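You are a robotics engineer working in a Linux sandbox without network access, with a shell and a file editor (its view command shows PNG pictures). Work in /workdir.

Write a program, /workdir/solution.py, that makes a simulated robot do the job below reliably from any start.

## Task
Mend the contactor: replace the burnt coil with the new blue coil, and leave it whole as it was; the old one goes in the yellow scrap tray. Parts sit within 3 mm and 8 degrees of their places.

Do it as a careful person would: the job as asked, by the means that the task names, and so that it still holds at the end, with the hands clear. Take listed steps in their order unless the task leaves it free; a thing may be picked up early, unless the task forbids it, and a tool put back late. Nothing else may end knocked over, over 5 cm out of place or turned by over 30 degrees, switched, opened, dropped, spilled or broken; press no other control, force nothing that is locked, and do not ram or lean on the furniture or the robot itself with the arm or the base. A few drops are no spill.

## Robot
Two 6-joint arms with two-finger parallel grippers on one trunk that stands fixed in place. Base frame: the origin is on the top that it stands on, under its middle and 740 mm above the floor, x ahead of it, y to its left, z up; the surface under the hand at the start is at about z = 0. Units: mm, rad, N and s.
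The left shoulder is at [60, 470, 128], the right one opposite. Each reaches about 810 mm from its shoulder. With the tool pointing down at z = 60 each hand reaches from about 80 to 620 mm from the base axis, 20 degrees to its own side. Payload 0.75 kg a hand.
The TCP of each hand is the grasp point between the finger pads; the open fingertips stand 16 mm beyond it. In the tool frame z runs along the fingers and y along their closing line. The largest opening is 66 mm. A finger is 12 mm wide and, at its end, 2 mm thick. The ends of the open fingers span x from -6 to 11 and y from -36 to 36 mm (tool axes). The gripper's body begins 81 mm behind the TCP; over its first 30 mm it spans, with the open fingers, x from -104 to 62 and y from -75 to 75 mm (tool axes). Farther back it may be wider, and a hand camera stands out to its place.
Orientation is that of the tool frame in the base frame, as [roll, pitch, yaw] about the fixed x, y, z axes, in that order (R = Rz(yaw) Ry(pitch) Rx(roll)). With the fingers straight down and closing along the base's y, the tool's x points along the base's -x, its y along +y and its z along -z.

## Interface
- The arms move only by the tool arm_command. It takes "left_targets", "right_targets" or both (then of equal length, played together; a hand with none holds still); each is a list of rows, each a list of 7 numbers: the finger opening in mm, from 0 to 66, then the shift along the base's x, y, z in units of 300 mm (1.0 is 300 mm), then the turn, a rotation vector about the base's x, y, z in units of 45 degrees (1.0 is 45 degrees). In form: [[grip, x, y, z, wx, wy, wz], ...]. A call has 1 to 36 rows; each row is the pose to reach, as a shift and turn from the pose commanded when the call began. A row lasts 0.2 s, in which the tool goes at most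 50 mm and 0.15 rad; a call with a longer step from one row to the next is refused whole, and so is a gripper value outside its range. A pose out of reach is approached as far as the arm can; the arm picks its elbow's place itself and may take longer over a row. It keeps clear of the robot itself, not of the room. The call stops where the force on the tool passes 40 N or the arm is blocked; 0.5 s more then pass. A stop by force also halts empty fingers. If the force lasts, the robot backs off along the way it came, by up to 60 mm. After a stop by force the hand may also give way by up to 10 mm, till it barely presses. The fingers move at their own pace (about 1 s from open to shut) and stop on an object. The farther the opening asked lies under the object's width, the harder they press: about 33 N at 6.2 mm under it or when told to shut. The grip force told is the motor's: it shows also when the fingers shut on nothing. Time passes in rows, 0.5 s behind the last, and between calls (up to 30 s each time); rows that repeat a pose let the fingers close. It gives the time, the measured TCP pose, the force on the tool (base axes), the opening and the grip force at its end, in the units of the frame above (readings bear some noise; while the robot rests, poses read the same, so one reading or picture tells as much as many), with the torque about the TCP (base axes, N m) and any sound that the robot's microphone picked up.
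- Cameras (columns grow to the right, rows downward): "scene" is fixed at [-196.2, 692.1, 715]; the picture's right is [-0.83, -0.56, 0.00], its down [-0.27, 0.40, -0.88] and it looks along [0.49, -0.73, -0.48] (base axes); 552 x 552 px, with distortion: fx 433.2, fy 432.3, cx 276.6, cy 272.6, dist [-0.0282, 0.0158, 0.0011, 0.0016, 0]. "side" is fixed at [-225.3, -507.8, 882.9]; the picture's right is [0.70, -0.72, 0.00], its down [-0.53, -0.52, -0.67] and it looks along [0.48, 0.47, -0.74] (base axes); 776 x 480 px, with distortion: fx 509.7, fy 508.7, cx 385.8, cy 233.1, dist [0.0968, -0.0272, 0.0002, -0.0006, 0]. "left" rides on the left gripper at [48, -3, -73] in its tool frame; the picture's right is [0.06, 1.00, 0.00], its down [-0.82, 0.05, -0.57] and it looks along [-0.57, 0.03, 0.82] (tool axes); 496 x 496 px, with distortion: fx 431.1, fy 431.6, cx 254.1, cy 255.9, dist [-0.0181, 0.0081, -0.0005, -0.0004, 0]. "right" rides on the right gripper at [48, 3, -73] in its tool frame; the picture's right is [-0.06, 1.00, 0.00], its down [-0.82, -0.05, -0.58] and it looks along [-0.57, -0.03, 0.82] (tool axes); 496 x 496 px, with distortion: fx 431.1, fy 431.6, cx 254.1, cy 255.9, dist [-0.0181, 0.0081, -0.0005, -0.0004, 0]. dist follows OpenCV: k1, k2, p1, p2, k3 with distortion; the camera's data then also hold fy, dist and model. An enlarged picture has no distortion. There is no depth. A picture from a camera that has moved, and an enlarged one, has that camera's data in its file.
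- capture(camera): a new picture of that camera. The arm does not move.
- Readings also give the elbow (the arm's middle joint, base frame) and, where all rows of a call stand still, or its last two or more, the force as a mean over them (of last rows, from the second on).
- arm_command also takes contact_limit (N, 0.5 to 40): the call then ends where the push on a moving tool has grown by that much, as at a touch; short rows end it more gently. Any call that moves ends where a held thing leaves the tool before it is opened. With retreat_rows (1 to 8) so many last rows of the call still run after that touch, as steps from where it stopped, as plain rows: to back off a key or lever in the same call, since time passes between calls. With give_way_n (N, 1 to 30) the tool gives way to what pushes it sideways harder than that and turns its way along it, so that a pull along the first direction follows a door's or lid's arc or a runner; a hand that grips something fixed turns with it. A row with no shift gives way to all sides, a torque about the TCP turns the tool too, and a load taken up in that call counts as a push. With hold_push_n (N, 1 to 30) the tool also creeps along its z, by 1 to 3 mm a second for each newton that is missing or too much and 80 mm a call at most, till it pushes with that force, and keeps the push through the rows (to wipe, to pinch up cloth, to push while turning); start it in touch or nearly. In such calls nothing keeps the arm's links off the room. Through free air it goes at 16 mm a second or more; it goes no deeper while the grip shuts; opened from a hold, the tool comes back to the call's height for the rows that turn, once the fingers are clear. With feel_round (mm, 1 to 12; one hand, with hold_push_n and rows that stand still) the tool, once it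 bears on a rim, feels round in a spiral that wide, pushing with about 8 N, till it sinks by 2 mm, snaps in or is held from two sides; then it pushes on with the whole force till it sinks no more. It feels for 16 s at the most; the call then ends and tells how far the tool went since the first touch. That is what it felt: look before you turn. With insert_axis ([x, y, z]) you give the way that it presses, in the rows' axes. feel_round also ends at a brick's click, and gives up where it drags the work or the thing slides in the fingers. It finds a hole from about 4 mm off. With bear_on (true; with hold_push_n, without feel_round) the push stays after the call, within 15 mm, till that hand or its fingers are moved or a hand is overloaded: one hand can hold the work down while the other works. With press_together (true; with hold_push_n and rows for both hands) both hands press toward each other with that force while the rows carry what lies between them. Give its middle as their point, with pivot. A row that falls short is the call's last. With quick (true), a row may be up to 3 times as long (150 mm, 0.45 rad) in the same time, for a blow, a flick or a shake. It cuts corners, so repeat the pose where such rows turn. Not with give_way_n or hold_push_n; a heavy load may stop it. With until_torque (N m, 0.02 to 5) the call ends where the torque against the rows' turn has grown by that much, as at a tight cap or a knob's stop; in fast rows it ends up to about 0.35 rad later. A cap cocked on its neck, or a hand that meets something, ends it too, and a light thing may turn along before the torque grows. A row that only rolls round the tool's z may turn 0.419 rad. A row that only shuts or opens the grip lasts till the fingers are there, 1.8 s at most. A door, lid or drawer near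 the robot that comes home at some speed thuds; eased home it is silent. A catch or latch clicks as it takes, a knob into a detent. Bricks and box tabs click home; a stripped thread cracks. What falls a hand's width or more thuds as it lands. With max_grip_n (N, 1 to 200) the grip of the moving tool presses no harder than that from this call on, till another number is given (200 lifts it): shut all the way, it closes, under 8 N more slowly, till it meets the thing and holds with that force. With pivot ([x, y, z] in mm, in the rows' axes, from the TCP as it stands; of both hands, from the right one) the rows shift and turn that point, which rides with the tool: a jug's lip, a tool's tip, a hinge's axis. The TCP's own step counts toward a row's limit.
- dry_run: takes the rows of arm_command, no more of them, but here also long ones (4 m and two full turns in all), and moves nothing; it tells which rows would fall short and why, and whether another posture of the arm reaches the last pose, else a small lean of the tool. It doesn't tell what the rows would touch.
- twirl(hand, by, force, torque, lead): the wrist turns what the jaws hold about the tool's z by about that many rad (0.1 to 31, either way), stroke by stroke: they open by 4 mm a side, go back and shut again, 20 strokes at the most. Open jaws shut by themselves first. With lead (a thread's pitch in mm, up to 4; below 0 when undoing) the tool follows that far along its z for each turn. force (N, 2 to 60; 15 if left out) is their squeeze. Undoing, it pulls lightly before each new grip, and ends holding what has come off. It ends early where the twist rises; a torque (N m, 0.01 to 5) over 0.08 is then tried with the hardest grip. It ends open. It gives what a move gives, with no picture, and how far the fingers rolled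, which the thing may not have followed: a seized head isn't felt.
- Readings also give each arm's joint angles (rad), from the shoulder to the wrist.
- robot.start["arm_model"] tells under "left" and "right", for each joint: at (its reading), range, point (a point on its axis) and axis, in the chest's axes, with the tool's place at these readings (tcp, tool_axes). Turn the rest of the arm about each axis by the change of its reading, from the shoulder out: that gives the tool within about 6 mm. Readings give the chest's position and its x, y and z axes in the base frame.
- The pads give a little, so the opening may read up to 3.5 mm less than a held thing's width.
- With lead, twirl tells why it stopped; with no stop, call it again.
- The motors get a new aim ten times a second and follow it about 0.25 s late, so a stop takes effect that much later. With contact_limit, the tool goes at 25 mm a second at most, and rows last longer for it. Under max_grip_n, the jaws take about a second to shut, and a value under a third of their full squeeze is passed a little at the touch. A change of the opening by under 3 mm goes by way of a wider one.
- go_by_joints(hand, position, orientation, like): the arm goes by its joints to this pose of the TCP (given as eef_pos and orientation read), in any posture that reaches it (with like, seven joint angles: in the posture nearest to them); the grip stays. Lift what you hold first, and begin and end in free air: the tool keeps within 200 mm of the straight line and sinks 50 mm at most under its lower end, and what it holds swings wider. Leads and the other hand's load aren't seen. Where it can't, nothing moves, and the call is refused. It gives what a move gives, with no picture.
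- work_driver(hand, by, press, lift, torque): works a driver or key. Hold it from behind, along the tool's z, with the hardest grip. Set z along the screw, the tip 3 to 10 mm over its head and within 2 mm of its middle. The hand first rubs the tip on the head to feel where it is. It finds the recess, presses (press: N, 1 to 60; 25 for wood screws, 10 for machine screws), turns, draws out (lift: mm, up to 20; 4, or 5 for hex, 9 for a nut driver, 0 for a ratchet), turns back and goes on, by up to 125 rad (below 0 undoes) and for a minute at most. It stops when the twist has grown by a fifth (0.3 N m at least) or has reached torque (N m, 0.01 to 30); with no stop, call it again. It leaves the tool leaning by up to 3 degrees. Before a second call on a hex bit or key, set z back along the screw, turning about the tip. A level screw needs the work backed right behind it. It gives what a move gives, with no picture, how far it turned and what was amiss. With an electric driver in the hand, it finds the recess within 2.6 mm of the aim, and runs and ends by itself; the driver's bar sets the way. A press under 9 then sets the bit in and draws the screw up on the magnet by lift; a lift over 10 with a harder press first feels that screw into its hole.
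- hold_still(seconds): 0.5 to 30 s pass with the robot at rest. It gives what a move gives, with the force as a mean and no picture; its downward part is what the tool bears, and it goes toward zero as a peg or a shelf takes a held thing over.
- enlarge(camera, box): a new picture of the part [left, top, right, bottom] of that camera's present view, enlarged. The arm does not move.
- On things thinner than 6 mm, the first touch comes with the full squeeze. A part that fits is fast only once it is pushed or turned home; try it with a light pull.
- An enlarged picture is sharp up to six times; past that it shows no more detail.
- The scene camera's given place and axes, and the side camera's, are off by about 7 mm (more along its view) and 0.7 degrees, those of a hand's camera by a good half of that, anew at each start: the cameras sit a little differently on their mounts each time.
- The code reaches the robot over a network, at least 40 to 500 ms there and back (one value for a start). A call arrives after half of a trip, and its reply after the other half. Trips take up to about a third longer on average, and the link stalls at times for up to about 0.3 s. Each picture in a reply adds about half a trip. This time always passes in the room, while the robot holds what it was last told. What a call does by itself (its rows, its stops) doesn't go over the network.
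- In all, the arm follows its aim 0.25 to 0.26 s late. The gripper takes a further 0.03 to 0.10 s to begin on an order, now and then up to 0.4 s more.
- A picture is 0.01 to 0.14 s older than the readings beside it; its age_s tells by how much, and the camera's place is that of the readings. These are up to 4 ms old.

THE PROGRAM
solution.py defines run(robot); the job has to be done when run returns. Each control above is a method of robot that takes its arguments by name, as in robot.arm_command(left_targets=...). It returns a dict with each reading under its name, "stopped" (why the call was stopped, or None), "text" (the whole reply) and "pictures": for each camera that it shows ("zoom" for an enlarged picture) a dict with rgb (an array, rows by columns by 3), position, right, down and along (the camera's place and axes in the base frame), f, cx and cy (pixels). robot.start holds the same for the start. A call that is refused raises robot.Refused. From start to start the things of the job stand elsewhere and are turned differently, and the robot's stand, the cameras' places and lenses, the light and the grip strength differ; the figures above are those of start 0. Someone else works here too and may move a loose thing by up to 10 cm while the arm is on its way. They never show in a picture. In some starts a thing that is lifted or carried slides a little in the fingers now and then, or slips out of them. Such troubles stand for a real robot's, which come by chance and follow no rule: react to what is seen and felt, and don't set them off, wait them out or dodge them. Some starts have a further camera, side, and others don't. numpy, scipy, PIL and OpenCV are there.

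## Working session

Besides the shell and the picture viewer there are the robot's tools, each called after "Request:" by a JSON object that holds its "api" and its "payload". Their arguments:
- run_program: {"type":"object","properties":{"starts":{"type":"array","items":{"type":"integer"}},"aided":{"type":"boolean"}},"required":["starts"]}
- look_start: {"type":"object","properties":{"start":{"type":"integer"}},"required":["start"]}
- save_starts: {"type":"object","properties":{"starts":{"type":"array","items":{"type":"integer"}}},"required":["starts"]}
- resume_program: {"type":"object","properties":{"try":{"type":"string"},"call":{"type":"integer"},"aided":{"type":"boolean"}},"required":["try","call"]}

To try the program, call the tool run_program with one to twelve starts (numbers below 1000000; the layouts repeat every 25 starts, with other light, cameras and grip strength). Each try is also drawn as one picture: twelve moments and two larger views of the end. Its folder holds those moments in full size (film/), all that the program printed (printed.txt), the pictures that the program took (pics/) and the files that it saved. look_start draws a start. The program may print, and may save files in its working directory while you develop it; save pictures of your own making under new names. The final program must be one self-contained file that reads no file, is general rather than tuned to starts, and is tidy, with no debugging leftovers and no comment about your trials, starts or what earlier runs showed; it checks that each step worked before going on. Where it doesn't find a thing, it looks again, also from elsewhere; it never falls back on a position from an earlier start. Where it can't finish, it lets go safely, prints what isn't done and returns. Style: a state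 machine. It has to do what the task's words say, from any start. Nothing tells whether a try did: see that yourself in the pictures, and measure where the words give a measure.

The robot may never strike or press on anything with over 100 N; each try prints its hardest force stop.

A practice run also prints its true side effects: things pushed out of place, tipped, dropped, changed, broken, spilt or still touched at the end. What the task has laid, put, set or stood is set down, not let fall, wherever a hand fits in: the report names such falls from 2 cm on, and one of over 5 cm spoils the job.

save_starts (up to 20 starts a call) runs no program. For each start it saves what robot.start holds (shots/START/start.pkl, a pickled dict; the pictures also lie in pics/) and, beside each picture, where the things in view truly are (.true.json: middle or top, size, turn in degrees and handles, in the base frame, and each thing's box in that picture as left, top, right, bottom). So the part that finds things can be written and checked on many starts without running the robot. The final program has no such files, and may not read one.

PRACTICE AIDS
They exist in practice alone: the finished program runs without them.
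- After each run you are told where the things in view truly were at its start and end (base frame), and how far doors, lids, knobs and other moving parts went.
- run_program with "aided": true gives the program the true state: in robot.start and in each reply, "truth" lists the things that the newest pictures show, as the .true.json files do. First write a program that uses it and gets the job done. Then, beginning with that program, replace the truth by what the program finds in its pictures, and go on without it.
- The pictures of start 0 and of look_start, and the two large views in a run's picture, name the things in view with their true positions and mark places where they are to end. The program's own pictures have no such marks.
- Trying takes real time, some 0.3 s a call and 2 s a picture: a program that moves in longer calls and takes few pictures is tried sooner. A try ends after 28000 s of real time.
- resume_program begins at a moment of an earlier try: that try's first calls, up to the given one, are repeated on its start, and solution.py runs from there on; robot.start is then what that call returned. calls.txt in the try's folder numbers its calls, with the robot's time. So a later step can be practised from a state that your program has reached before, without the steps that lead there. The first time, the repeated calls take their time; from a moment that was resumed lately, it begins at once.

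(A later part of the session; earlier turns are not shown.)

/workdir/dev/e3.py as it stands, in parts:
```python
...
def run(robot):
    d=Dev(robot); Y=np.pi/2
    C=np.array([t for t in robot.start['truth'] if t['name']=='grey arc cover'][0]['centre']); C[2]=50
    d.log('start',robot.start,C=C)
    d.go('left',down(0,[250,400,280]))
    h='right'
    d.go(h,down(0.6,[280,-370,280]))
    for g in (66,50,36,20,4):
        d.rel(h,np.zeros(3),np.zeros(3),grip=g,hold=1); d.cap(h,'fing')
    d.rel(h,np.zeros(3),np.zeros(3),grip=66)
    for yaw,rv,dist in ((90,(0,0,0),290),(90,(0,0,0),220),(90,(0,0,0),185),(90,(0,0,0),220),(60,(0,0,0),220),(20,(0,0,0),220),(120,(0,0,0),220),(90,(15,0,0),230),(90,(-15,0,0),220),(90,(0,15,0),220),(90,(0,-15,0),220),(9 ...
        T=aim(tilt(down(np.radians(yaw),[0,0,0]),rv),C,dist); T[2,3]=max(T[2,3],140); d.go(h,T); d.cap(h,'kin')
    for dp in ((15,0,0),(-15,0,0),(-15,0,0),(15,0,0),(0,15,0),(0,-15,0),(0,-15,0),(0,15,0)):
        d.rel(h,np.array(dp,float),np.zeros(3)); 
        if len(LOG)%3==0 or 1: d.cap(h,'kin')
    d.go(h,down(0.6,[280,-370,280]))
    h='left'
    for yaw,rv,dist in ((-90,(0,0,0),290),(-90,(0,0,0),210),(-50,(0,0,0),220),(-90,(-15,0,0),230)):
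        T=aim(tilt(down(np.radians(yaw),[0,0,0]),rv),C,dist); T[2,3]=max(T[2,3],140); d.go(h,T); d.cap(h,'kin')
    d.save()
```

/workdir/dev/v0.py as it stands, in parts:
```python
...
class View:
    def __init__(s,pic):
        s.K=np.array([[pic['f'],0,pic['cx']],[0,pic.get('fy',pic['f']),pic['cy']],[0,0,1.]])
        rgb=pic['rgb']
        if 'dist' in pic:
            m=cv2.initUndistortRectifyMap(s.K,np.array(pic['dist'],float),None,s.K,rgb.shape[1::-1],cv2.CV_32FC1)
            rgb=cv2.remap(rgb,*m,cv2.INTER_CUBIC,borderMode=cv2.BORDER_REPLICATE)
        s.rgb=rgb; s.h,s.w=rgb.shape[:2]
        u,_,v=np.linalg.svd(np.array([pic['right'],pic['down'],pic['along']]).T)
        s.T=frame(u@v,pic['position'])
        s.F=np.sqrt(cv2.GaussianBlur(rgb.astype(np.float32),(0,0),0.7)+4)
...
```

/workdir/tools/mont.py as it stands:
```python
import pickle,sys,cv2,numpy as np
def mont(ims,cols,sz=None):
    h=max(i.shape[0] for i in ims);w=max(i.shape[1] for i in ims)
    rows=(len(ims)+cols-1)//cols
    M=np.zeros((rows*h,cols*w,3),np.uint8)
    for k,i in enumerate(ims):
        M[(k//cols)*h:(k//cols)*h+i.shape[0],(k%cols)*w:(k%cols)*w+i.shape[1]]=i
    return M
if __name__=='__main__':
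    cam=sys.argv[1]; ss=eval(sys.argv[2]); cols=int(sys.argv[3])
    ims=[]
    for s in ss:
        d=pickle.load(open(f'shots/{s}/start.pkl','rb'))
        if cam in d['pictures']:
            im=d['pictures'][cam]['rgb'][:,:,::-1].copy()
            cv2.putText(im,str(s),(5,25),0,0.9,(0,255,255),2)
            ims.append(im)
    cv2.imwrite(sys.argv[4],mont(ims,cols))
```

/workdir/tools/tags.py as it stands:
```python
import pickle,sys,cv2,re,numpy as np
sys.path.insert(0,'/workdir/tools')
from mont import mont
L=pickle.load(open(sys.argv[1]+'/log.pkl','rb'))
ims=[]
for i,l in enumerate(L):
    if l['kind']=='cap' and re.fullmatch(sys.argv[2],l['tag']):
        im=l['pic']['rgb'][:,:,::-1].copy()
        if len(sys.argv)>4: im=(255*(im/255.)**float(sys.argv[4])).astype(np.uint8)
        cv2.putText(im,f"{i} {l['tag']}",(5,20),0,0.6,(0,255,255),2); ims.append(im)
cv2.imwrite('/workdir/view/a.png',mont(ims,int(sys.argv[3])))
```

```bash
mkdir -p /workdir/src; cd /workdir; cat > src/a_geom.py <<'E'
import math

import cv2
import numpy as np
from scipy.spatial.transform import Rotation

DEG = math.pi / 180


# ---------------------------------------------------------------- geometry (mm, rad)

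def frame(rot=np.eye(3), pos=(0, 0, 0)):
    pose = np.eye(4)
    pose[:3, :3], pose[:3, 3] = rot, pos
    return pose


def turn(vector):
    return Rotation.from_rotvec(vector).as_matrix()


def level(x=0.0, y=0.0, z=0.0, yaw=0.0):
    return frame(turn([0, 0, yaw]), (x, y, z))


def inv(pose):
    return frame(pose[:3, :3].T, -pose[:3, :3].T @ pose[:3, 3])


def apply(pose, points):
    return np.asarray(points, float) @ pose[:3, :3].T + pose[:3, 3]


def nudge(pose, step):
    """The pose shifted by step[:3] and turned about its own origin by step[3:]."""
    step = np.asarray(step, float)
    return frame(turn(step[3:]) @ pose[:3, :3], pose[:3, 3] + step[:3])


def gap(start, end):
    """The step that nudges start into end."""
    rot = Rotation.from_matrix(end[:3, :3] @ start[:3, :3].T)
    return np.r_[end[:3, 3] - start[:3, 3], rot.as_rotvec()]


def raised(pose, height):
    return nudge(pose, [0, 0, height, 0, 0, 0])


def yaw_of(pose):
    return math.atan2(pose[1, 0], pose[0, 0])


def tilt_of(pose):
    return math.acos(np.clip(pose[2, 2], -1, 1))


def wrap(angle, period=2 * math.pi):
    return (angle + period / 2) % period - period / 2


def norm(vector):
    return float(np.linalg.norm(vector))


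def unit(vectors):
    return vectors / (np.linalg.norm(vectors, axis=-1, keepdims=True) + 1e-12)


def lever(arm):
    """Maps a step about some point to the step of a point that lies `arm` from it."""
    matrix = np.eye(6)
    matrix[:3, 3:] = np.cross(np.eye(3), arm).T
    return matrix


def spread(shift, angle, axes=np.eye(3)):
    """Covariance of a pose from its deviations along and about the given axes."""
    both = np.kron(np.eye(2), axes)
    return both @ np.diag(np.r_[np.ones(3) * shift, np.ones(3) * angle] ** 2) @ both.T

E
cat > dev/vis.py <<'E'

# ---------------------------------------------------------------- shapes of the things

# Log brightness, log(red / green) and log(blue / green) of each material.
MATERIALS = {
    'bench': (4.8, -0.16, -0.12), 'steel': (4.9, 0.0, 0.0), 'black': (3.7, 0.0, 0.0),
    'core': (4.4, 0.0, 0.0), 'brass': (4.8, 0.3, -0.7), 'red': (4.3, 0.9, 0.0),
    'white': (5.3, 0.0, -0.08), 'grey': (4.8, 0.0, 0.0), 'blue': (4.5, -0.55, 0.6),
    'burnt': (3.6, 0.05, 0.0), 'yellow': (4.8, 0.2, -1.3), 'shade': (3.6, 0.0, 0.0),
    'any': (np.nan, np.nan, np.nan),
}
SIDE_SHADING = 0.35


class Shape:
    """A rigid thing: boxes that hide what is behind them, and points along its edges."""

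    def __init__(self):
        self.boxes = np.zeros((0, 6))
        self.colours = np.zeros((0, 3))
        self.discs = np.zeros(0, bool)
        self.points = np.zeros((0, 3))
        self.tangents = np.zeros((0, 3))

    def _edge(self, points, tangents):
        self.points = np.vstack([self.points, points])
        self.tangents = np.vstack([self.tangents, np.broadcast_to(tangents, points.shape)])

    def _solid(self, material, x, y, half_x, half_y, low, high, disc=False):
        self.boxes = np.vstack([self.boxes, [x - half_x, y - half_y, low, x + half_x, y + half_y, high]])
        self.colours = np.vstack([self.colours, MATERIALS[material]])
        self.discs = np.r_[self.discs, disc]

    def line(self, start, end, trim=1.0, pitch=2.5):
        start, end = np.array(start, float), np.array(end, float)
        length = norm(end - start)
        count = self.count(length - 2 * trim, pitch)
        along = trim + (np.arange(count) + 0.5) / count * (length - 2 * trim)
        self._edge(start + along[:, None] * unit(end - start), unit(end - start))

    def count(self, length, pitch):
        return max(0, round(length / pitch))

    def box(self, material, x, y, half_x, half_y, low, high, edges='top', trim=1.0, pitch=2.5):
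        self._solid(material, x, y, half_x, half_y, low, high)
        corners = [(x + i * half_x, y + j * half_y) for i, j in ((1, 1), (-1, 1), (-1, -1), (1, -1))]
        for here, there in zip(corners, corners[1:] + corners[:1]):
            if 'top' in edges:
                self.line((*here, high), (*there, high), trim, pitch)
            if 'foot' in edges:
                self.line((*here, low), (*there, low), trim, pitch)
            if 'upright' in edges:
                self.line((*here, low), (*here, high), 1.0, pitch)

    def disc(self, material, x, y, radius, low, high):
        self._solid(material, x, y, radius, radius, low, high, True)
        angle = np.arange(10) * math.pi / 5
        cos, sin, zero = np.cos(angle), np.sin(angle), np.zeros(10)
        self._edge(np.c_[x + radius * cos, y + radius * sin, zero + high], np.c_[-sin, cos, zero])

    def joined(self, other, height):
        both = Shape()
        both.boxes = np.vstack([self.boxes, other.boxes + [0, 0, height] * 2])
        both.colours = np.vstack([self.colours, other.colours])
        both.discs = np.r_[self.discs, other.discs]
        both.points = np.vstack([self.points, other.points + [0, 0, height]])
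        both.tangents = np.vstack([self.tangents, other.tangents])
        return both

    def cast(self, pose, origin, rays):
        """How far along each ray the shape is met, and its colour there."""
        origin = apply(inv(pose), origin)
        rays = rays @ pose[:3, :3]
        rays = np.where(abs(rays) < 1e-9, 1e-9, rays)[:, None]
        one, two = (self.boxes[:, :3] - origin) / rays, (self.boxes[:, 3:] - origin) / rays
        entries = np.minimum(one, two)
        near, far = entries.max(2), np.maximum(one, two).min(2)
        met = (near <= far) & (near > 0)
        if self.discs.any():
            boxes = self.boxes[self.discs]
            off = origin[:2] + near[:, self.discs, None] * rays[..., :2] - (boxes[:, :2] + boxes[:, 3:5]) / 2
            met[:, self.discs] &= np.linalg.norm(off, axis=2) < (boxes[:, 3] - boxes[:, 0]) / 2
        near = np.where(met, near, np.inf)
        rows, first = np.arange(len(near)), near.argmin(1)
        face = unit(pose[:3, :3].T)[entries[rows, first].argmax(1)]
        colours = self.colours[first]
        colours[:, 0] -= SIDE_SHADING * (1 - abs(face[:, 2]))
        return near[rows, first], colours


# ---------------------------------------------------------------- fitting shapes to pictures

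class View:
    """An undistorted picture, its camera's pose and the things known to be in the way."""

    def __init__(self, picture):
        self.focal = np.array([picture['f'], picture.get('fy', picture['f'])])
        self.centre = np.array([picture['cx'], picture['cy']])
        rgb = picture['rgb']
        self.size = np.array(rgb.shape[1::-1])
        if 'dist' in picture:
            lens = np.array([[self.focal[0], 0, self.centre[0]], [0, self.focal[1], self.centre[1]], [0, 0, 1]])
            maps = cv2.initUndistortRectifyMap(lens, np.array(picture['dist'], float), None, lens,
                                               rgb.shape[1::-1], cv2.CV_32FC1)
            rgb = cv2.remap(rgb, *maps, cv2.INTER_CUBIC, borderMode=cv2.BORDER_REPLICATE)
        self.rgb = rgb
        left, _, right = np.linalg.svd(np.array([picture['right'], picture['down'], picture['along']]).T)
        self.pose = frame(left @ right, picture['position'])
        log = np.log(cv2.GaussianBlur(rgb.astype(np.float32), (0, 0), 0.7) + 12)
        self.colour = np.dstack([log.mean(2), log[..., 0] - log[..., 1], log[..., 2] - log[..., 1]])
        self.free = np.zeros(rgb.shape[:2], np.uint8)
        self.free[3:-3, 3:-3] = 1
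        self._slopes = None

    @property
    def eye(self):
        return self.pose[:3, 3]

    def depth(self, points):
        return (np.asarray(points, float) - self.eye) @ self.pose[:3, 2]

    def project(self, points):
        local = apply(inv(self.pose), points)
        return local[..., :2] / np.maximum(local[..., 2:], 1e-3) * self.focal + self.centre

    def rays(self, pixels):
        flat = (np.asarray(pixels, float) - self.centre) / self.focal
        return np.concatenate([flat, np.ones_like(flat[..., :1])], -1) @ self.pose[:3, :3].T

    def on_plane(self, pixels, height):
        rays = self.rays(pixels)
        return self.eye + rays * (height - self.eye[2]) / rays[..., 2:]

    def sample(self, image, pixels, outside=0):
        pixels = np.atleast_2d(pixels).astype(np.float32)
        grid = pixels if pixels.ndim == 3 else pixels[:, None]
        values = cv2.remap(image, grid[..., 0], grid[..., 1], cv2.INTER_LINEAR, borderValue=outside)
        return values if pixels.ndim == 3 else values[:, 0]

    def shows(self, pixels):
        return self.sample(self.free, pixels) > 0

    def slopes(self):
        """Colour gradients at half size, and where they count."""
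        if self._slopes is None:
            half = cv2.GaussianBlur(self.colour, (0, 0), 1.2)[::2, ::2]
            self._slopes = [cv2.Sobel(half, cv2.CV_32F, *order, scale=0.3) for order in ((1, 0), (0, 1))]
        return self._slopes, self.free[::2, ::2]


class Edges:
    """The edge points of a shape that face a camera, with the contrast expected across each."""

    def __init__(self, view, shape, pose, others=(), most=900):
        points = apply(pose, shape.points)
        pixels = view.project(points)
        keep = (view.depth(points) > 12) & (abs(pixels - view.size / 2) < view.size / 2 + 60).all(1)
        index = np.flatnonzero(keep)
        scene = [(shape, pose), *others]
        rays = points[index] - view.eye
        reach = self._meet(scene, view.eye, rays)[0]
        index = index[(1 - reach) * np.linalg.norm(rays, axis=1) < 0.5]
        index = index[np.unique(np.linspace(0, len(index) - 1, min(most, len(index))).astype(int))]
        self.index, self.points, self.tangents = index, shape.points[index], shape.tangents[index]
        pixels, normals = self.place(view, pose)
        (_, ahead), (_, behind) = (self._meet(scene, view.eye, view.rays(pixels + side * normals))
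                                   for side in (1.5, -1.5))
        step = np.nan_to_num(ahead - behind)
        self.sign = np.sign(step[:, 0]) * (abs(step[:, 0]) > 0.6)
        hue = np.linalg.norm(step[:, 1:], axis=1)
        self.hue = unit(step[:, 1:]) * (hue > 0.12)[:, None]
        self.vivid = hue > 0.45
        self.weight = np.where((self.sign != 0) | (hue > 0.12), 1.0, 0.5)

    @staticmethod
    def _meet(scene, eye, rays):
        reach, colours = np.full(len(rays), np.inf), np.tile(MATERIALS['bench'], (len(rays), 1))
        for shape, pose in scene:
            near, colour = shape.cast(pose, eye, rays)
            colours = np.where((near < reach)[:, None], colour, colours)
            reach = np.minimum(near, reach)
        return reach, colours

    def place(self, view, pose):
        pixels = view.project(apply(pose, self.points))
        along = unit(view.project(apply(pose, self.points + 0.1 * self.tangents)) - pixels)
        return pixels, np.c_[-along[:, 1], along[:, 0]]

    def response(self, step):
        """How strongly colour steps (points x ... x 3) agree with each point's expected contrast."""
        def each(values):
            return values.reshape((-1,) + (1,) * (step.ndim - 2)).astype(np.float32)
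        sign = each(self.sign)
        light = np.where(sign == 0, abs(step[..., 0]), np.maximum(sign * step[..., 0], 0))
        hue = np.maximum(each(self.hue[:, 0]) * step[..., 1] + each(self.hue[:, 1]) * step[..., 2], 0)
        return np.where(each(self.vivid) > 0, np.minimum(light, 2 * hue) + hue, light + 2 * hue)


class Fit:
    """A fitted pose, its covariance, and the share of the edges in view that the picture bears out."""

    def __init__(self, pose, cov, support, count):
        self.pose, self.cov, self.support, self.count = pose, cov, support, count


def slide(view, edges, poses, reach, margin=8):
    """Slides each of some nearly equal poses over the picture; gives (score, pose) at the best places."""
    (slope_x, slope_y), free = view.slopes()
    pixels, normals = edges.place(view, poses[0])
    middle, reach = np.round(pixels / 2).astype(int), int(reach / 2)
    span = np.arange(-reach - margin, reach + margin + 1)
    rows = np.clip(middle[:, 1, None] + span, 0, free.shape[0] - 1)[:, :, None]
    cols = np.clip(middle[:, 0, None] + span, 0, free.shape[1] - 1)[:, None, :]
    across, down = slope_x[rows, cols], slope_y[rows, cols]
    nx, ny = normals.T.astype(np.float32)[:, :, None, None, None]
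    strength = edges.response(nx * across + ny * down) - 0.7 * abs(ny * across - nx * down)[..., 0]
    strength = np.maximum(strength, 0)
    maps = np.where(free[rows, cols] > 0, strength / (strength + 0.15), 0.25).astype(np.float32)
    maps = np.array([cv2.dilate(one, np.ones((2, 2))) for one in maps]) * edges.weight[:, None, None]
    windows = np.lib.stride_tricks.sliding_window_view(maps.astype(np.float32), (2 * reach + 1,) * 2, (1, 2))
    found = []
    for pose in poses:
        points = apply(pose, edges.points)
        start = np.clip(np.round(view.project(points) / 2 + 0.5).astype(int) - middle + margin, 0, 2 * margin)
        total = windows[np.arange(len(start)), start[:, 1], start[:, 0]].sum(0) / edges.weight.sum()
        row, col = np.unravel_index(total.argmax(), total.shape)
        centre = view.project(points.mean(0))
        old, new = unit(view.rays([centre, centre + 2 * (np.array([col, row]) - reach)]))
        swing = frame(turn(np.cross(old, new)), view.eye) @ frame(pos=-view.eye)
        found.append((float(total[row, col]), swing @ pose))
    return found


def refine(view, shape, pose, prior, cov, others=(), radii=(6, 4, 3, 2, 2)):
    """Pulls the shape's edges onto the nearest matching edges of the picture."""
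    stiffness, support, count = np.linalg.inv(cov), 0.0, 0
    information = stiffness
    for stage, radius in enumerate(radii):
        if stage in (0, 2):
            edges = Edges(view, shape, pose, others)
        if len(edges.points) < 10:
            break
        pixels, normals = edges.place(view, pose)
        offsets, strength = edge_offsets(view, edges, pixels, normals, radius)
        seen = view.shows(pixels) * edges.weight
        points = apply(pose, edges.points)
        local = apply(inv(view.pose), points)
        pull = normals * view.focal / local[:, 2:]
        pull = np.c_[pull, -(pull * local[:, :2]).sum(1) / local[:, 2]] @ view.pose[:3, :3].T
        jacobian = np.c_[pull, np.cross(points - pose[:3, 3], pull)]
        step, noise = np.zeros(6), 0.3 * radius
        for _ in range(4):
            misses = offsets - jacobian @ step
            weights = seen * strength / (1 + (misses / noise) ** 2) / (3 * noise) ** 2
            information = jacobian.T @ (weights[:, None] * jacobian) + stiffness
            step = np.linalg.solve(information, jacobian.T @ (weights * offsets) + stiffness @ gap(pose, prior))
        pose = nudge(pose, step)
        borne = (abs(offsets - jacobian @ step) < 1.2) * np.minimum(2 * strength, 1)
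        support, count = float(seen @ borne / max(seen.sum(), 1)), int((seen > 0).sum())
    return Fit(pose, np.linalg.inv(information), support, count)


def edge_offsets(view, edges, pixels, normals, radius):
    """For each edge point: how far along its normal the likeliest edge lies, and how clear it is."""
    span = np.arange(-radius - 1.5, radius + 1.6, 0.5)
    along = np.c_[normals[:, 1], -normals[:, 0]]
    grid = pixels[:, None] + span[:, None] * normals[:, None]
    profile = sum(view.sample(view.colour, grid + side * along[:, None]) for side in (-1.2, 0, 1.2)) / 3
    strength = edges.response(profile[:, 4:] - profile[:, :-4]) * view.shows(grid)[:, 2:-2]
    before, here, after = strength[:, :-2], strength[:, 1:-1], strength[:, 2:]
    peak = (here > before) & (here >= after) & (here > 0.02)
    offsets = span[3:-3] + 0.25 * (before - after) / np.minimum(before - 2 * here + after, -1e-6) * peak
    clear = peak * here / (here + 0.12)
    rows, best = np.arange(len(pixels)), (clear * np.exp(-(offsets / radius) ** 2)).argmax(1)
    return offsets[rows, best], clear[rows, best]


def locate(view, shape, prior, cov, others=(), tries=60):
    """The best fit of a shape round a pose that is known up to the covariance `cov`."""
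    edges = Edges(view, shape, prior, others, most=320)
    if len(edges.points) < 10:
        return Fit(prior, cov, 0.0, 0)
    centre = edges.place(view, prior)[0].mean(0)
    poses, shifts = [prior], [0.0]
    for step in np.random.default_rng(0).multivariate_normal(np.zeros(6), cov, tries):
        pose = nudge(prior, step)
        moved = edges.place(view, pose)[0].mean(0)
        old, new = unit(view.rays([moved, centre]))
        poses.append(frame(turn(np.cross(old, new)), view.eye) @ frame(pos=-view.eye) @ pose)
        shifts.append(norm(moved - centre))
    found = slide(view, edges, poses, np.clip(1.3 * max(shifts), 6, 90))
    found.sort(key=lambda item: -item[0])
    fits = [refine(view, shape, pose, prior, cov, others) for _, pose in found[:4]]
    return max(fits, key=lambda fit: fit.support * fit.count)

E
cat > dev/par.py <<'E'
PAR=dict(plx=75,ply=49,plz=3,sx=67,sy=41,sr=4,sz=4.5,bx=52,by=38,p0=43,p1=52,py=27,slot=7,slotz=70,ptop=88,ch=1.5,
 cx=8.5,cy=9,cz=55,o0=30,o1=40,tc=30,tx=7,ty=33,tw=4.5,tz=21,tsr=3.5,tsz=23,
 vx=56,vy=27,vz=10,lip=53,vc=27,vl=7,vw=1.3,v0=13.5,vp=5,
 ax=42,ay=16,a0=10,a1=22,tabx=51,taby=6,tabz=18,ix=40,iy=9,bc=27,bw=5,bl=15,bz=23,ry=11,rr=3,
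 rhx=9.5,rhy=9.5,rsx=18,rsr=3,rx=26,ryy=18,
 kx=25,ky=22,fl=2.5,wx=23.5,wy=20.5,khx=9.5,khy=9.5,px=19,pyy=17,pw=4,pl=3)
def build(q):
    q=type('Q',(),q); M={}
    m=Shape(); m.box('steel',0,0,q.plx,q.ply,0,q.plz,'top',5,4); m.box('black',0,0,q.bx,q.by,q.plz,20,'top foot',3,4)
    for g in (-1,1):
        c,w=g*(q.p0+q.p1)/2,(q.p1-q.p0)/2
        m.box('black',c,0,w,q.py,20,q.slotz,'upright',pitch=4)
        for k in (-1,1): m.line((c+k*w,-q.slot,q.slotz),(c+k*w,q.slot,q.slotz))
        m.box('black',g*(q.o0+q.o1)/2,0,(q.o1-q.o0)/2,q.cy,20,q.cz-0.2,'')
        m.box('core',g*(q.o0+q.o1)/2,0,(q.o1-q.o0)/2,q.cy,q.cz-0.2,q.cz)
        for k in (-1,1):
            m.box('black',c,k*(q.py+q.slot)/2,w,(q.py-q.slot)/2,q.slotz,q.ptop-q.ch,'upright')
            m.box('black',c,k*(q.py+q.slot)/2,w-q.ch,(q.py-q.slot)/2-q.ch,q.ptop-q.ch,q.ptop)
            m.disc('any',g*q.sx,k*q.sy,q.sr,q.plz,q.sz)
        for k in (-1,0,1): m.box('brass',k*q.tc,g*q.ty,q.tx,q.tw,20,q.tz,pitch=2)
    m.box('black',0,0,q.cx,q.cy,20,q.cz-0.2,''); m.box('core',0,0,q.cx,q.cy,q.cz-0.2,q.cz); M['frame']=m
    m=Shape(); m.box('grey',0,0,q.vx,q.vy,q.vz,24,'top foot',3)
    for g in (-1,1):
        m.box('grey',g*(q.vx+q.lip)/2,0,(q.vx-q.lip)/2,q.vy,0,q.vz,'foot')
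        for k in (-1,0,1):
            for j in range(3): m.box('shade',k*q.vc,g*(q.v0+j*q.vp),q.vl,q.vw,23.9,24.02,trim=0.5,pitch=3)
    M['cover']=m
    m=Shape(); m.box('red',0,0,q.ax,q.ay,q.a0,q.a1,'top foot',3); m.box('black',0,0,q.ix,q.iy,0,q.a0,'foot')
    for g in (-1,1): m.box('red',g*(q.ax+q.tabx)/2,0,(q.tabx-q.ax)/2,q.taby,q.a0,q.tabz,'top foot')
    for k in (-1,0,1):
        m.box('brass',k*q.bc,0,q.bw,q.bl,q.a1,q.bz)
        for g in (-1,1): m.disc('steel',k*q.bc,g*q.ry,q.rr,q.bz,24)
    M['arm']=m
    m=Shape(); m.box('white',0,0,q.rx,q.ryy,0,9,'top foot',4); m.box('shade',0,0,q.rhx,q.rhy,8.9,9.02,pitch=2)
    for g in (-1,1): m.disc('shade',g*q.rsx,0,q.rsr,8.9,9.02)
    M['ret']=m
    for name,mat,pad in (('coil','burnt','steel'),('new','blue','brass')):
        m=Shape(); m.box(mat,0,0,q.kx,q.ky,26-q.fl,26,'top foot',4); m.box(mat,0,0,q.kx,q.ky,0,q.fl,'foot',4); m.box(mat,0,0,q.wx,q.wy,q.fl,26-q.fl,'')
        m.box('any',0,0,q.khx,q.khy,25.9,26.02,pitch=2)
        for g in (-1,1): m.box(pad,g*q.px,-g*q.pyy,q.pw,q.pl,26,26.2,trim=0.7,pitch=1.5)
        M[name]=m
    return M
E
cat > tools/draw.py <<'E'
import numpy as np,cv2
def draw(V,v,items,s=1.4,gam=0.6,col=(0,255,0),text=None):
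    im=cv2.resize((255*(v.rgb[:,:,::-1]/255.)**gam).astype(np.uint8),None,fx=s,fy=s,interpolation=cv2.INTER_CUBIC)
    for i,(m,T) in enumerate(items):
        e=V.Edges(v,m,T,items[:i]+items[i+1:],most=2000)
        if not len(e.points): continue
        ok=v.shows(e.place(v,T)[0])
        a=v.project(V.apply(T,e.points-0.6*e.tangents))[ok]; b=v.project(V.apply(T,e.points+0.6*e.tangents))[ok]
        for x,y in zip(a,b): cv2.line(im,tuple((((x+.5)*s-.5)*16).astype(int).tolist()),tuple((((y+.5)*s-.5)*16).astype(int).tolist()),col if i%2==0 else (255,0,255),1,cv2.LINE_AA,4)
    if text: cv2.putText(im,text,(5,im.shape[0]-8),0,0.5,(0,255,255),1,cv2.LINE_AA)
    return im
E
cat src/a_geom.py dev/vis.py dev/par.py > dev/V.py
cat > tools/t2.py <<'E'
import sys,pickle,time; sys.path[:0]=['/workdir/dev','/workdir/tools']
import V; from V import *; from mont import mont; from draw import draw
np.set_printoptions(precision=2,suppress=True,linewidth=200)
L=pickle.load(open('runs/006_start0/log.pkl','rb'))
M=build(PAR); W=level(250,-70,0,-np.pi/2)
SEAT=dict(frame=0,coil=20,ret=46,arm=60,cover=78); ORDER=list(SEAT)
def stack(n):
    m=M['frame']
    for k in ORDER[1:n]: m=m.joined(M[k],SEAT[k])
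    return m
ims=[]
for i,n in ((171,1),(166,1),(46,4),(129,2),(89,3),(9,5)):
    v=View(L[i]['pic']); t=time.time()
    lv=lever(W[:3,3]-v.eye); cov=lv@spread(6,2*DEG)@lv.T
    f=locate(v,stack(n),W,cov)
    print(i,L[i]['tag'],gap(v.pose,W@inv(f.pose)@v.pose)*[1,1,1,57.3,57.3,57.3],f.support,f.count,np.sqrt(np.diag(f.cov)),time.time()-t); ims.append(draw(V,v,[(stack(n),f.pose)],1.3))
cv2.imwrite('view/a.png',mont(ims,3))
E
python3 tools/t2.py 1
```

```text
171 emptyLz [-1.81 -0.54  4.29 -1.16  1.61  0.44] 0.6821188042300194 429 [0.22 0.28 0.23 0.   0.   0.  ] 0.9912662506103516
166 emptyAz [-0.31 -6.11  7.26 -0.41 -1.22 -0.63] 0.6494914464571554 441 [0.11 0.22 0.4  0.   0.   0.  ] 0.9459052085876465
46 armAz [-0.73 -5.86  6.94 -0.39 -1.3  -0.63] 0.7357130069093606 647 [0.1  0.18 0.33 0.   0.   0.  ] 1.1738970279693604
129 coilB [-1.03 -6.82  6.97 -0.07 -1.31 -0.63] 0.6749303118914974 671 [0.14 0.23 0.4  0.   0.   0.  ] 0.8311147689819336
89 retB [-1.03 -5.61  7.04 -0.34 -1.31 -0.53] 0.6797586329005383 713 [0.14 0.22 0.36 0.   0.   0.  ] 0.8810100555419922
9 coverB [-2.45 -3.85  8.31 -0.76 -1.91 -0.6 ] 0.8035357017579459 482 [0.18 0.22 0.28 0.   0.   0.  ] 1.2447795867919922
```

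View /workdir/view/a.png

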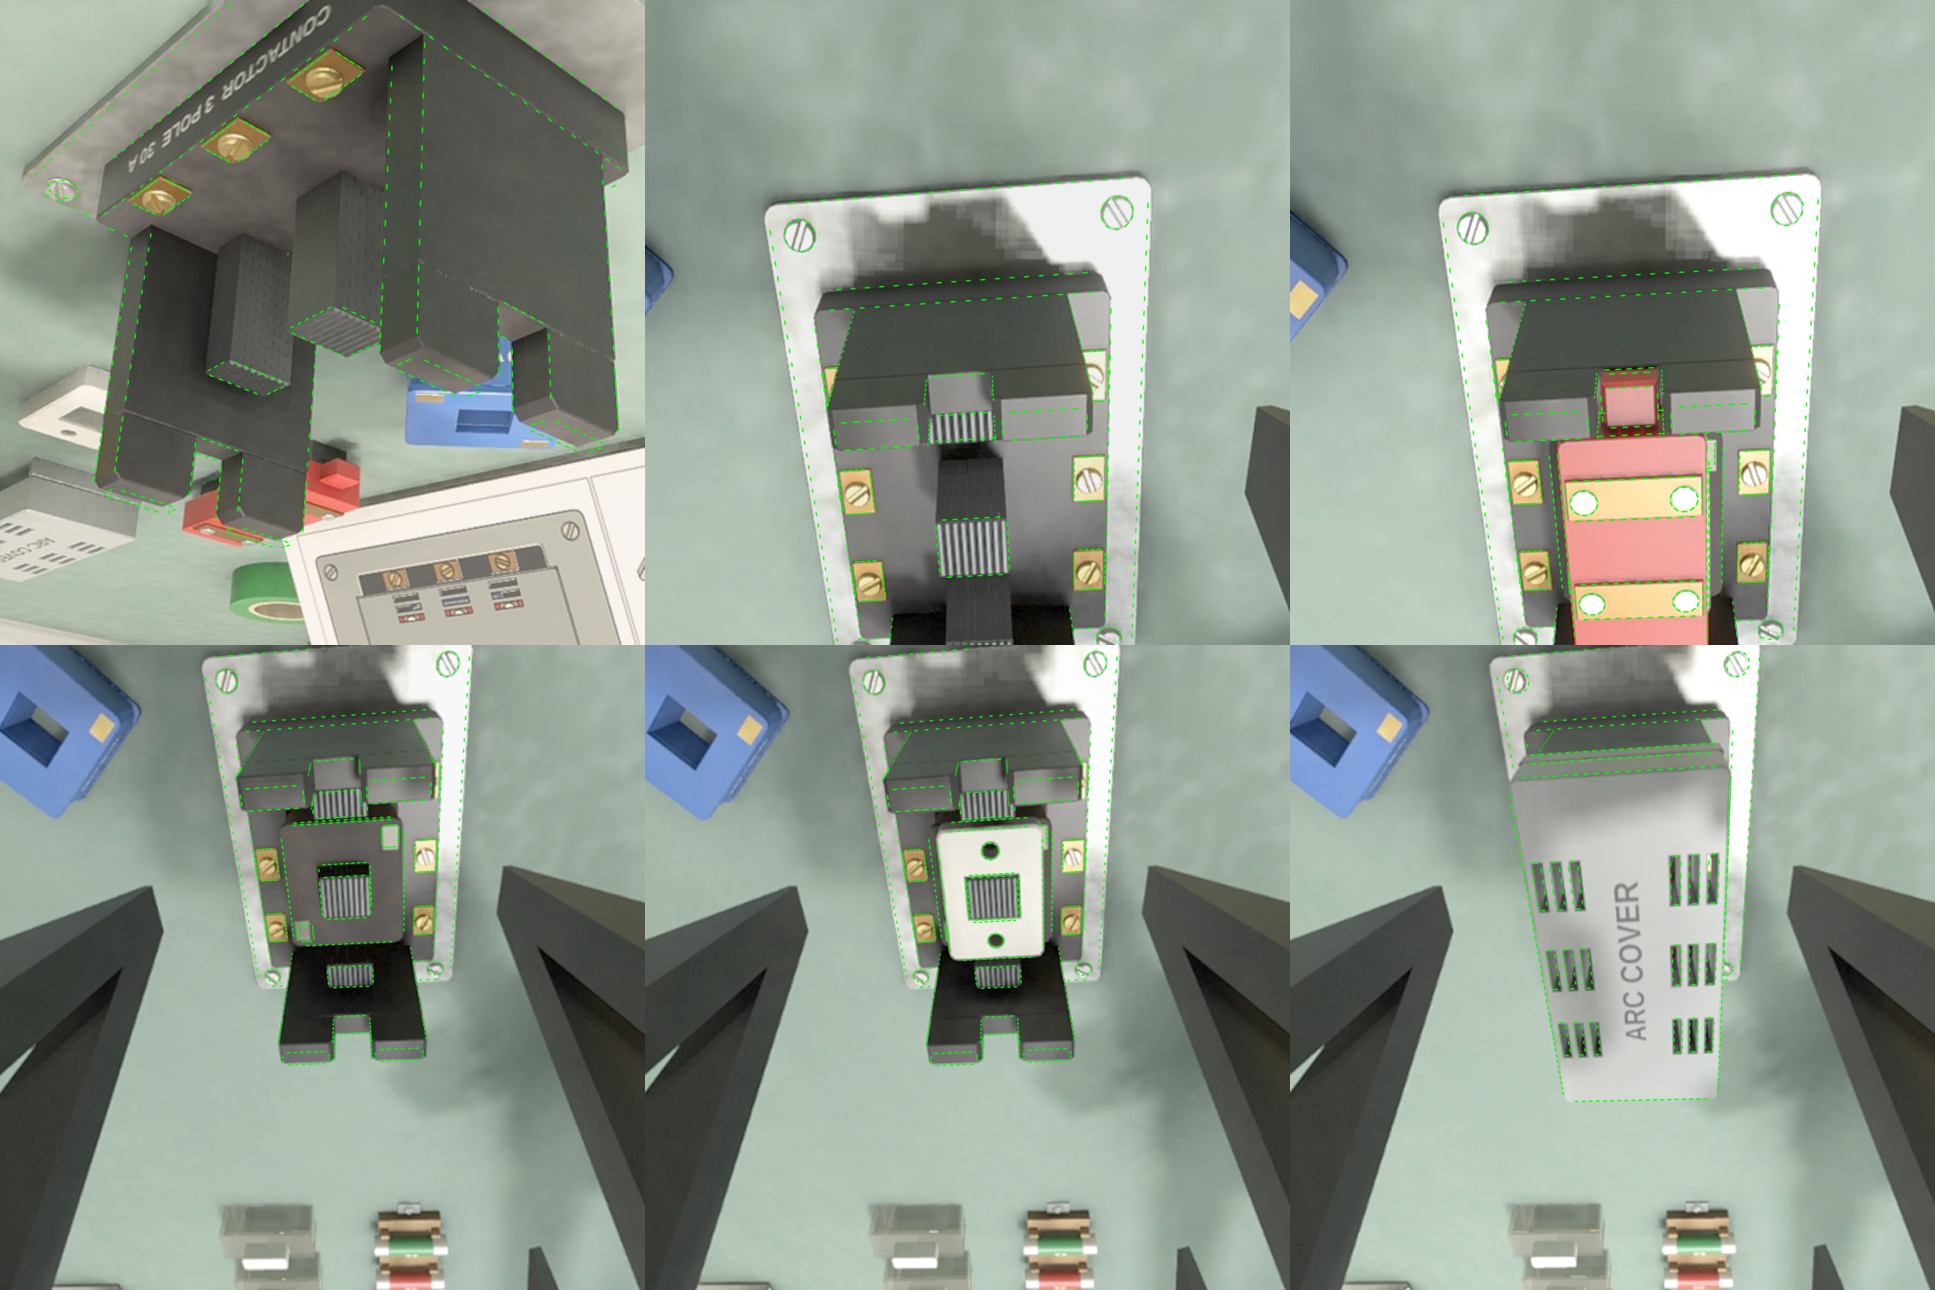

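```bash
cd /workdir; cat > tools/ba.py <<'E'
import sys,pickle,time,re; sys.path[:0]=['/workdir/dev','/workdir/tools']
import V; from V import *; from mont import mont; from draw import draw
np.set_printoptions(precision=2,suppress=True,linewidth=200)
L=pickle.load(open('runs/006_start0/log.pkl','rb'))
W=level(250,-70,0,-np.pi/2)
SEAT=dict(frame=0,coil=20,ret=46,arm=60,cover=78); ORDER=list(SEAT)
P=dict(PAR); P.update(ply=50,ptop=86,p0=42.5,ch=1.2,plz=4,vz=8,tabx=51)
FIX=['vx','vy','kx','ky','rx','ryy','ay','wx','wy','tsr','tsz','tabx']
def shapes(P):
    M=build(P); m=M['frame']; S={1:m}
    for i,k in enumerate(ORDER[1:]): m=m.joined(M[k],SEAT[k]); S[i+2]=m
    S.update(M); return S
S=shapes(P); obs=[]
N=dict(cover=5,arm=4,ret=3,coil=2,empty=1)
for i,l in enumerate(L):
    if l['kind']!='cap': continue
    m=re.fullmatch('(cover|arm|ret|coil|empty)(A|Az|B|L|Lz|C|gone|up2|park2|park)',l['tag'])
    if not m: continue
    name,k=m.groups(); v=View(l['pic']); key=N[name]; T=W; extra=np.zeros((6,6))
    if k=='gone':
        key-=1
        if l['cam']=='scene' or name=='coil': continue
    if k in('park','park2','up2'):
        t=[t for t in l['truth'] if t['name']==dict(cover='grey arc cover',arm='red armature',ret='white coil retainer',coil='burnt coil')[name]][0]
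        key=name; T=level(*t['centre'][:2],t['foot_top_z'][0],t['yaw']*DEG); extra=spread(1,2*DEG)
    lv=lever(T[:3,3]-v.eye); cov=lv@spread(6,(2 if l['cam']!='side' else .3)*DEG)@lv.T+extra
    f=locate(v,S[key],T,cov); obs.append([v,key,f.pose,T,cov,l['tag']]); print(l['tag'],round(f.support,2),end='; ')
    if k in('A','Az','B','gone') and name in('cover','arm'):
        T=level(359,-128,0,43*DEG); T=f.pose@inv(W)@T; cov=spread(3,2*DEG); f=locate(v,S['new'],T,cov)
        if f.count>100: obs.append([v,'new',f.pose,T,cov,'new'])
keys=[k for k in P if k not in FIX]; P0=dict(P)
orig=Shape.count
for it,rad in enumerate((6,5,4,3,2.5,2,2,2)):
    rec=[]
    Shape.count=lambda s,l,p:(rec.append(orig(s,l,p)),rec[-1])[1]
    S=shapes(P); dS=[]
    for k in keys:
        itr=iter(rec); Shape.count=lambda s,l,p:next(itr)
        Q=dict(P); Q[k]+=0.01; S2=shapes(Q); dS.append({n:(S2[n].points-S[n].points)/0.01 for n in S})
    n=len(keys); H=np.eye(n)*0.3; g=0.3*np.array([P0[k]-P[k] for k in keys]); sup=[]
    for o in obs:
        v,key,pose,T,cov,tag=o
        f=refine(v,S[key],pose,T,cov,radii=(3,2,2)); o[2]=pose=f.pose; sup.append(f.support)
        e=Edges(v,S[key],pose,most=3000); px,nr=e.place(v,pose); off,st=edge_offsets(v,e,px,nr,rad)
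        pts=apply(pose,e.points); loc=apply(inv(v.pose),pts); pull=nr*v.focal/loc[:,2:]
        pull=np.c_[pull,-(pull*loc[:,:2]).sum(1)/loc[:,2]]@v.pose[:3,:3].T
        J=np.c_[pull,np.cross(pts-pose[:3,3],pull)]; Jp=np.array([((d[key][e.index]@pose[:3,:3].T)*pull).sum(1) for d in dS]).T
        w=st/(1+(off/(0.5*rad))**2)*v.shows(px)
        A=np.linalg.inv(J.T@(w[:,None]*J)+np.linalg.inv(cov)); B=Jp.T@(w[:,None]*J)
        H+=Jp.T@(w[:,None]*Jp)-B@A@B.T; g+=Jp.T@(w*off)-B@A@(J.T@(w*off))
    d=np.linalg.solve(H,g)
    for k,x in zip(keys,d): P[k]+=x
    print('\n',it,np.mean(sup),abs(d).max(),end='')
sd=np.sqrt(np.diag(np.linalg.inv(H)))
print('\n',', '.join(f'{k}={P[k]:.1f}'+('?' if s>0.15 else '') for k,s in zip(keys,sd)))
pickle.dump(P,open('dev/P.pkl','wb')); Shape.count=orig; S=shapes(P)
sel=[o for o in obs if o[5] in('emptyLz','armAz','armup2','coverup2','coilup2','retC')]
cv2.imwrite('view/a.png',mont([draw(V,o[0],[(S[o[1]],o[2])],1.3) for o in sel],3))
E
python3 tools/ba.py
```

```text
coverA 0.89; coverAz 0.82; coverB 0.85; coverL 0.84; coverLz 0.77; coverC 0.84; coverup2 0.73; coverpark 0.88; coverpark2 0.91; covergone 0.84; armA 0.84; armAz 0.86; armB 0.85; armL 0.81; armLz 0.58; armC 0.87; armup2 0.85; armpark 0.93; armpark2 0.9; armgone 0.84; retA 0.85; retAz 0.82; retB 0.82; retL 0.84; retLz 0.67; retC 0.82; retup2 0.66; retpark 0.84; retpark2 0.86; retgone 0.79; coilA 0.87; coilAz 0.78; coilB 0.84; coilL 0.83; coilLz 0.75; coilC 0.81; coilup2 0.57; coilpark 0.69; coilpark2 0.75; emptyA 0.89; emptyAz 0.82; emptyB 0.89; emptyL 0.87; emptyLz 0.82; emptyC 0.88; 
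 0 0.8185435580728563 1.0114619221829666
 1 0.8916440711195657 0.8650497955848796
 2 0.9029903809485148 0.3188886216362522
 3 0.9074734809966435 0.10073627369791113
 4 0.9062449795404192 0.10406854000551344
 5 0.906443498600351 0.1397365330202497
 6 0.9077349509773041 0.1282292807459215
 7 0.9072440432663552 0.17513195869876824
 plx=75.0, ply=49.9, plz=3.6, sx=66.9, sy=41.0, sr=4.3, sz=4.7, bx=51.7, by=37.7, p0=42.7, p1=51.9, py=26.7, slot=6.9, slotz=69.3, ptop=85.3, ch=0.1, cx=8.3, cy=8.8, cz=55.0, o0=29.1, o1=39.4, tc=30.1, tx=7.1, ty=32.7, tw=4.8, tz=20.8, vz=8.3, lip=53.0?, vc=27.2, vl=7.2, vw=1.4, v0=13.2, vp=5.0, ax=41.4, a0=9.6, a1=22.3, taby=6.1, tabz=16.9, ix=40.3?, iy=9.0, bc=27.2, bw=4.9, bl=14.9, bz=23.5, ry=11.1, rr=2.9, rhx=8.7, rhy=9.7, rsx=17.9, rsr=2.8, fl=0.5, khx=8.7, khy=9.6, px=18.1, pyy=17.6, pw=4.5, pl=2.9
```

View /workdir/view/a.png

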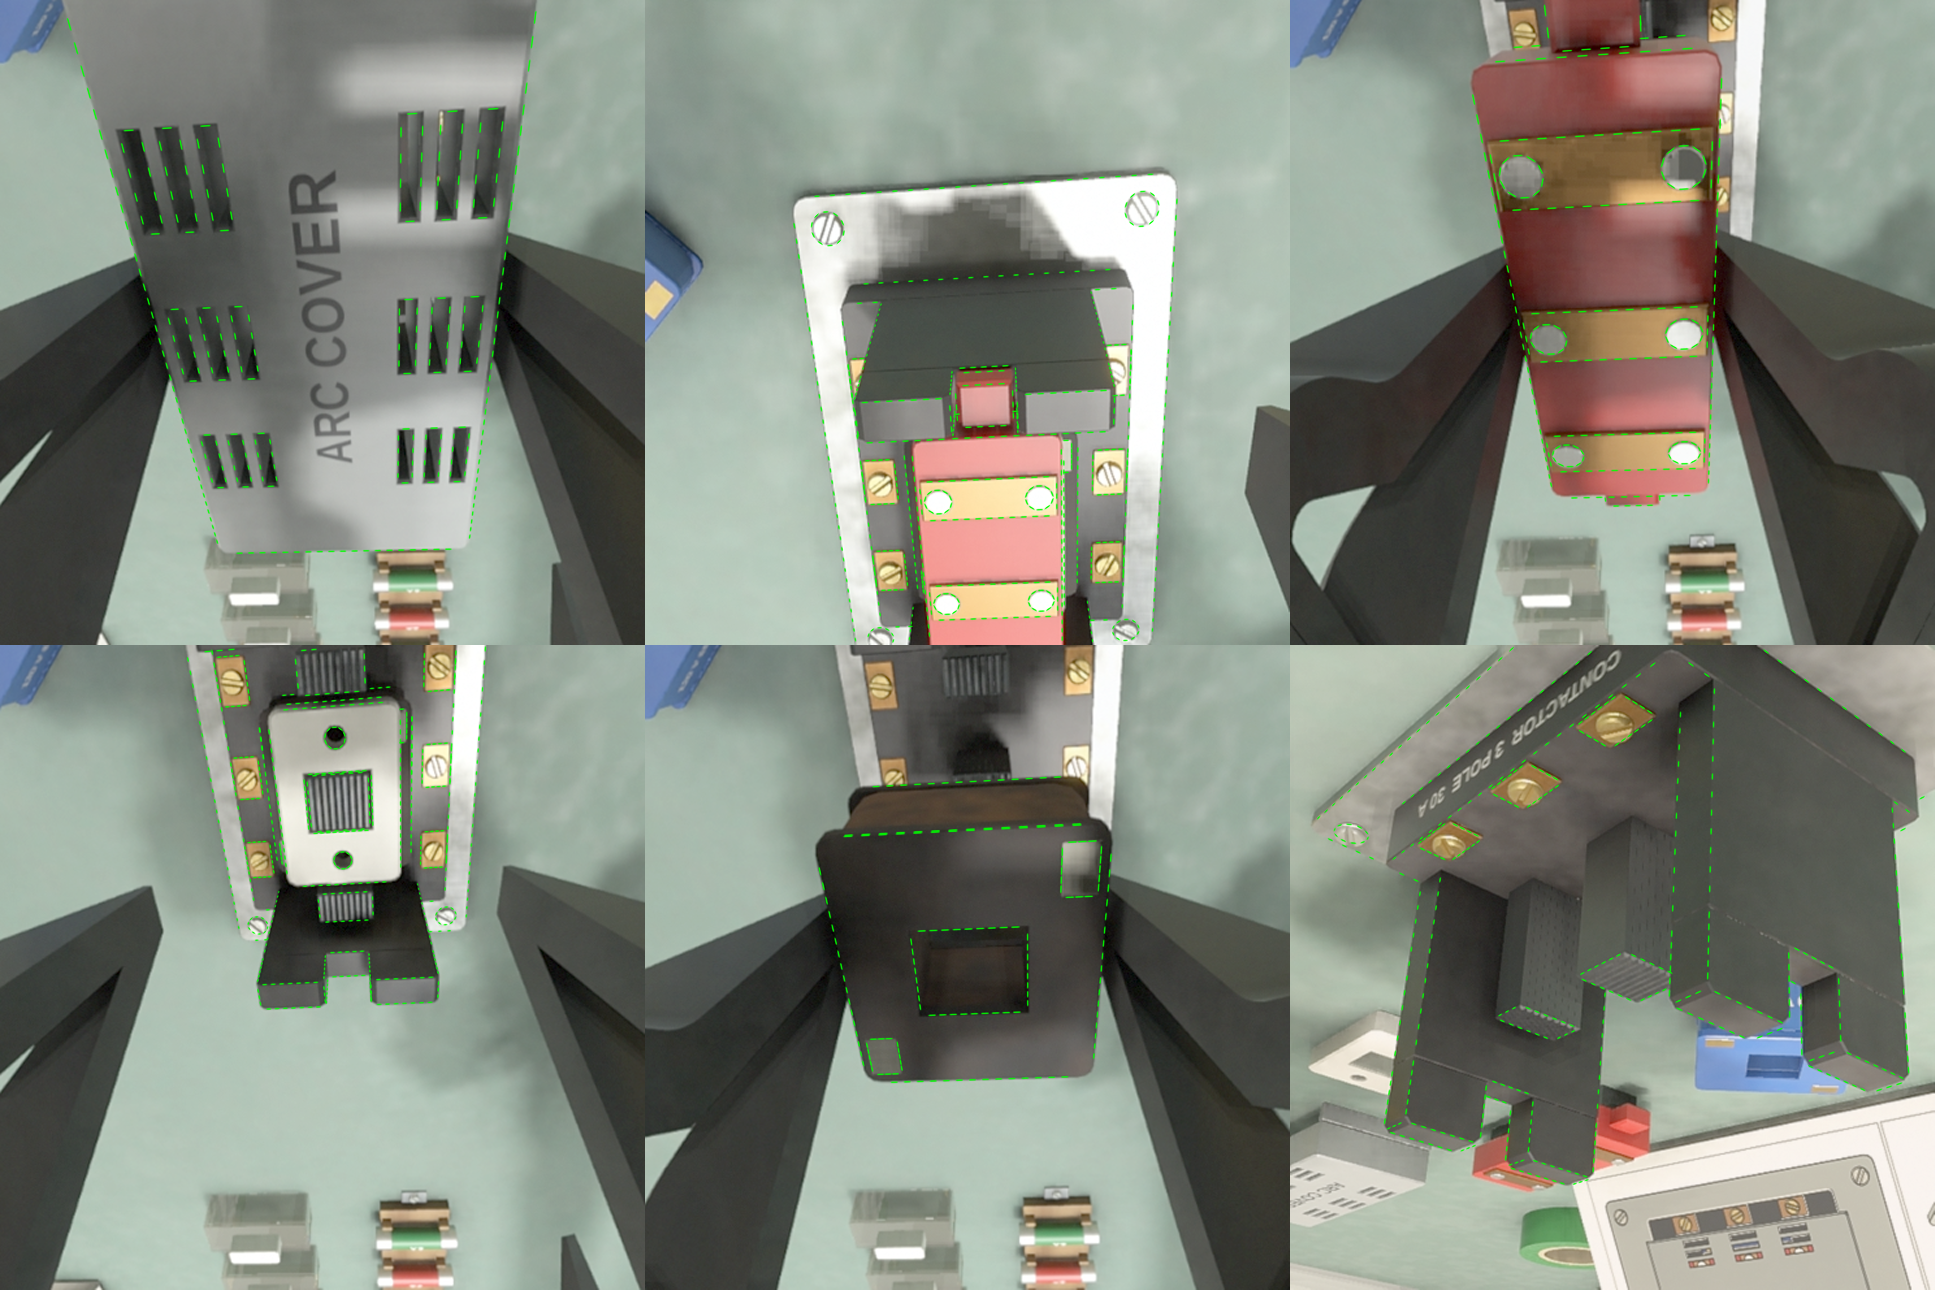

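```bash
cd /workdir; python3 - <<'E'
import re
s=open('dev/par.py').read()
s=s.replace("q.slotz,q.ptop-q.ch,'upright')","q.slotz,q.ptop,'upright top')").replace("            m.box('black',c,k*(q.py+q.slot)/2,w-q.ch,(q.py-q.slot)/2-q.ch,q.ptop-q.ch,q.ptop)\n","")
s=s.replace("26-q.fl,26,'top foot',4)","26-q.fl,26,'top',4)")
open('dev/par.py','w').write(s)
s=open('tools/ba.py').read()
s=s.replace("FIX=['vx','vy','kx','ky','rx','ryy','ay','wx','wy','tsr','tsz','tabx']","FIX=['vc','bc','tc','rsx','sx','sy','px','wx','wy','tsr','tsz','ch','fl','ry']")
s=s.replace("P.update(ply=50,ptop=86,p0=42.5,ch=1.2,plz=4,vz=8,tabx=51)","P.update(pickle.load(open('dev/P.pkl','rb'))); P.update(vc=27,bc=27,tc=30,rsx=18,sx=67,sy=41,px=18,fl=2.5,ry=11)")
s=s.replace("(6,5,4,3,2.5,2,2,2)","(4,3,2.5,2,2,2)").replace("print(l['tag'],round(f.support,2),end='; ')","")
open('tools/ba.py','w').write(s)
E
cat src/a_geom.py dev/vis.py dev/par.py > dev/V.py; python3 tools/ba.py | tail -3; python3 tools/tags.py runs/007_start20 'fing' 3 0.5
```

```text
 4 0.9089756053356225 0.09038335281751117
 5 0.9105646981157425 0.14080279715538285
 plx=74.9, ply=49.8, plz=3.7, sr=4.3, sz=4.9, bx=51.6, by=37.6, p0=42.7, p1=51.8, py=26.7, slot=6.8, slotz=69.2, ptop=85.2, cx=8.3, cy=8.8, cz=55.0, o0=29.0, o1=39.4, tx=7.0, ty=32.7, tw=4.8, tz=20.8, vx=55.8, vy=26.7, vz=8.2, lip=53.0?, vl=7.2, vw=1.4, v0=13.1, vp=5.0, ax=41.2, ay=16.1, a0=9.7, a1=22.2, tabx=50.5, taby=6.1, tabz=17.0, ix=40.4?, iy=9.2, bw=4.8, bl=14.9, bz=23.6, rr=2.9, rhx=8.7, rhy=9.7, rsr=2.8, rx=25.9, ryy=17.9, kx=24.9, ky=22.0, khx=8.6, khy=9.5, pyy=17.5, pw=4.4, pl=2.9
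```

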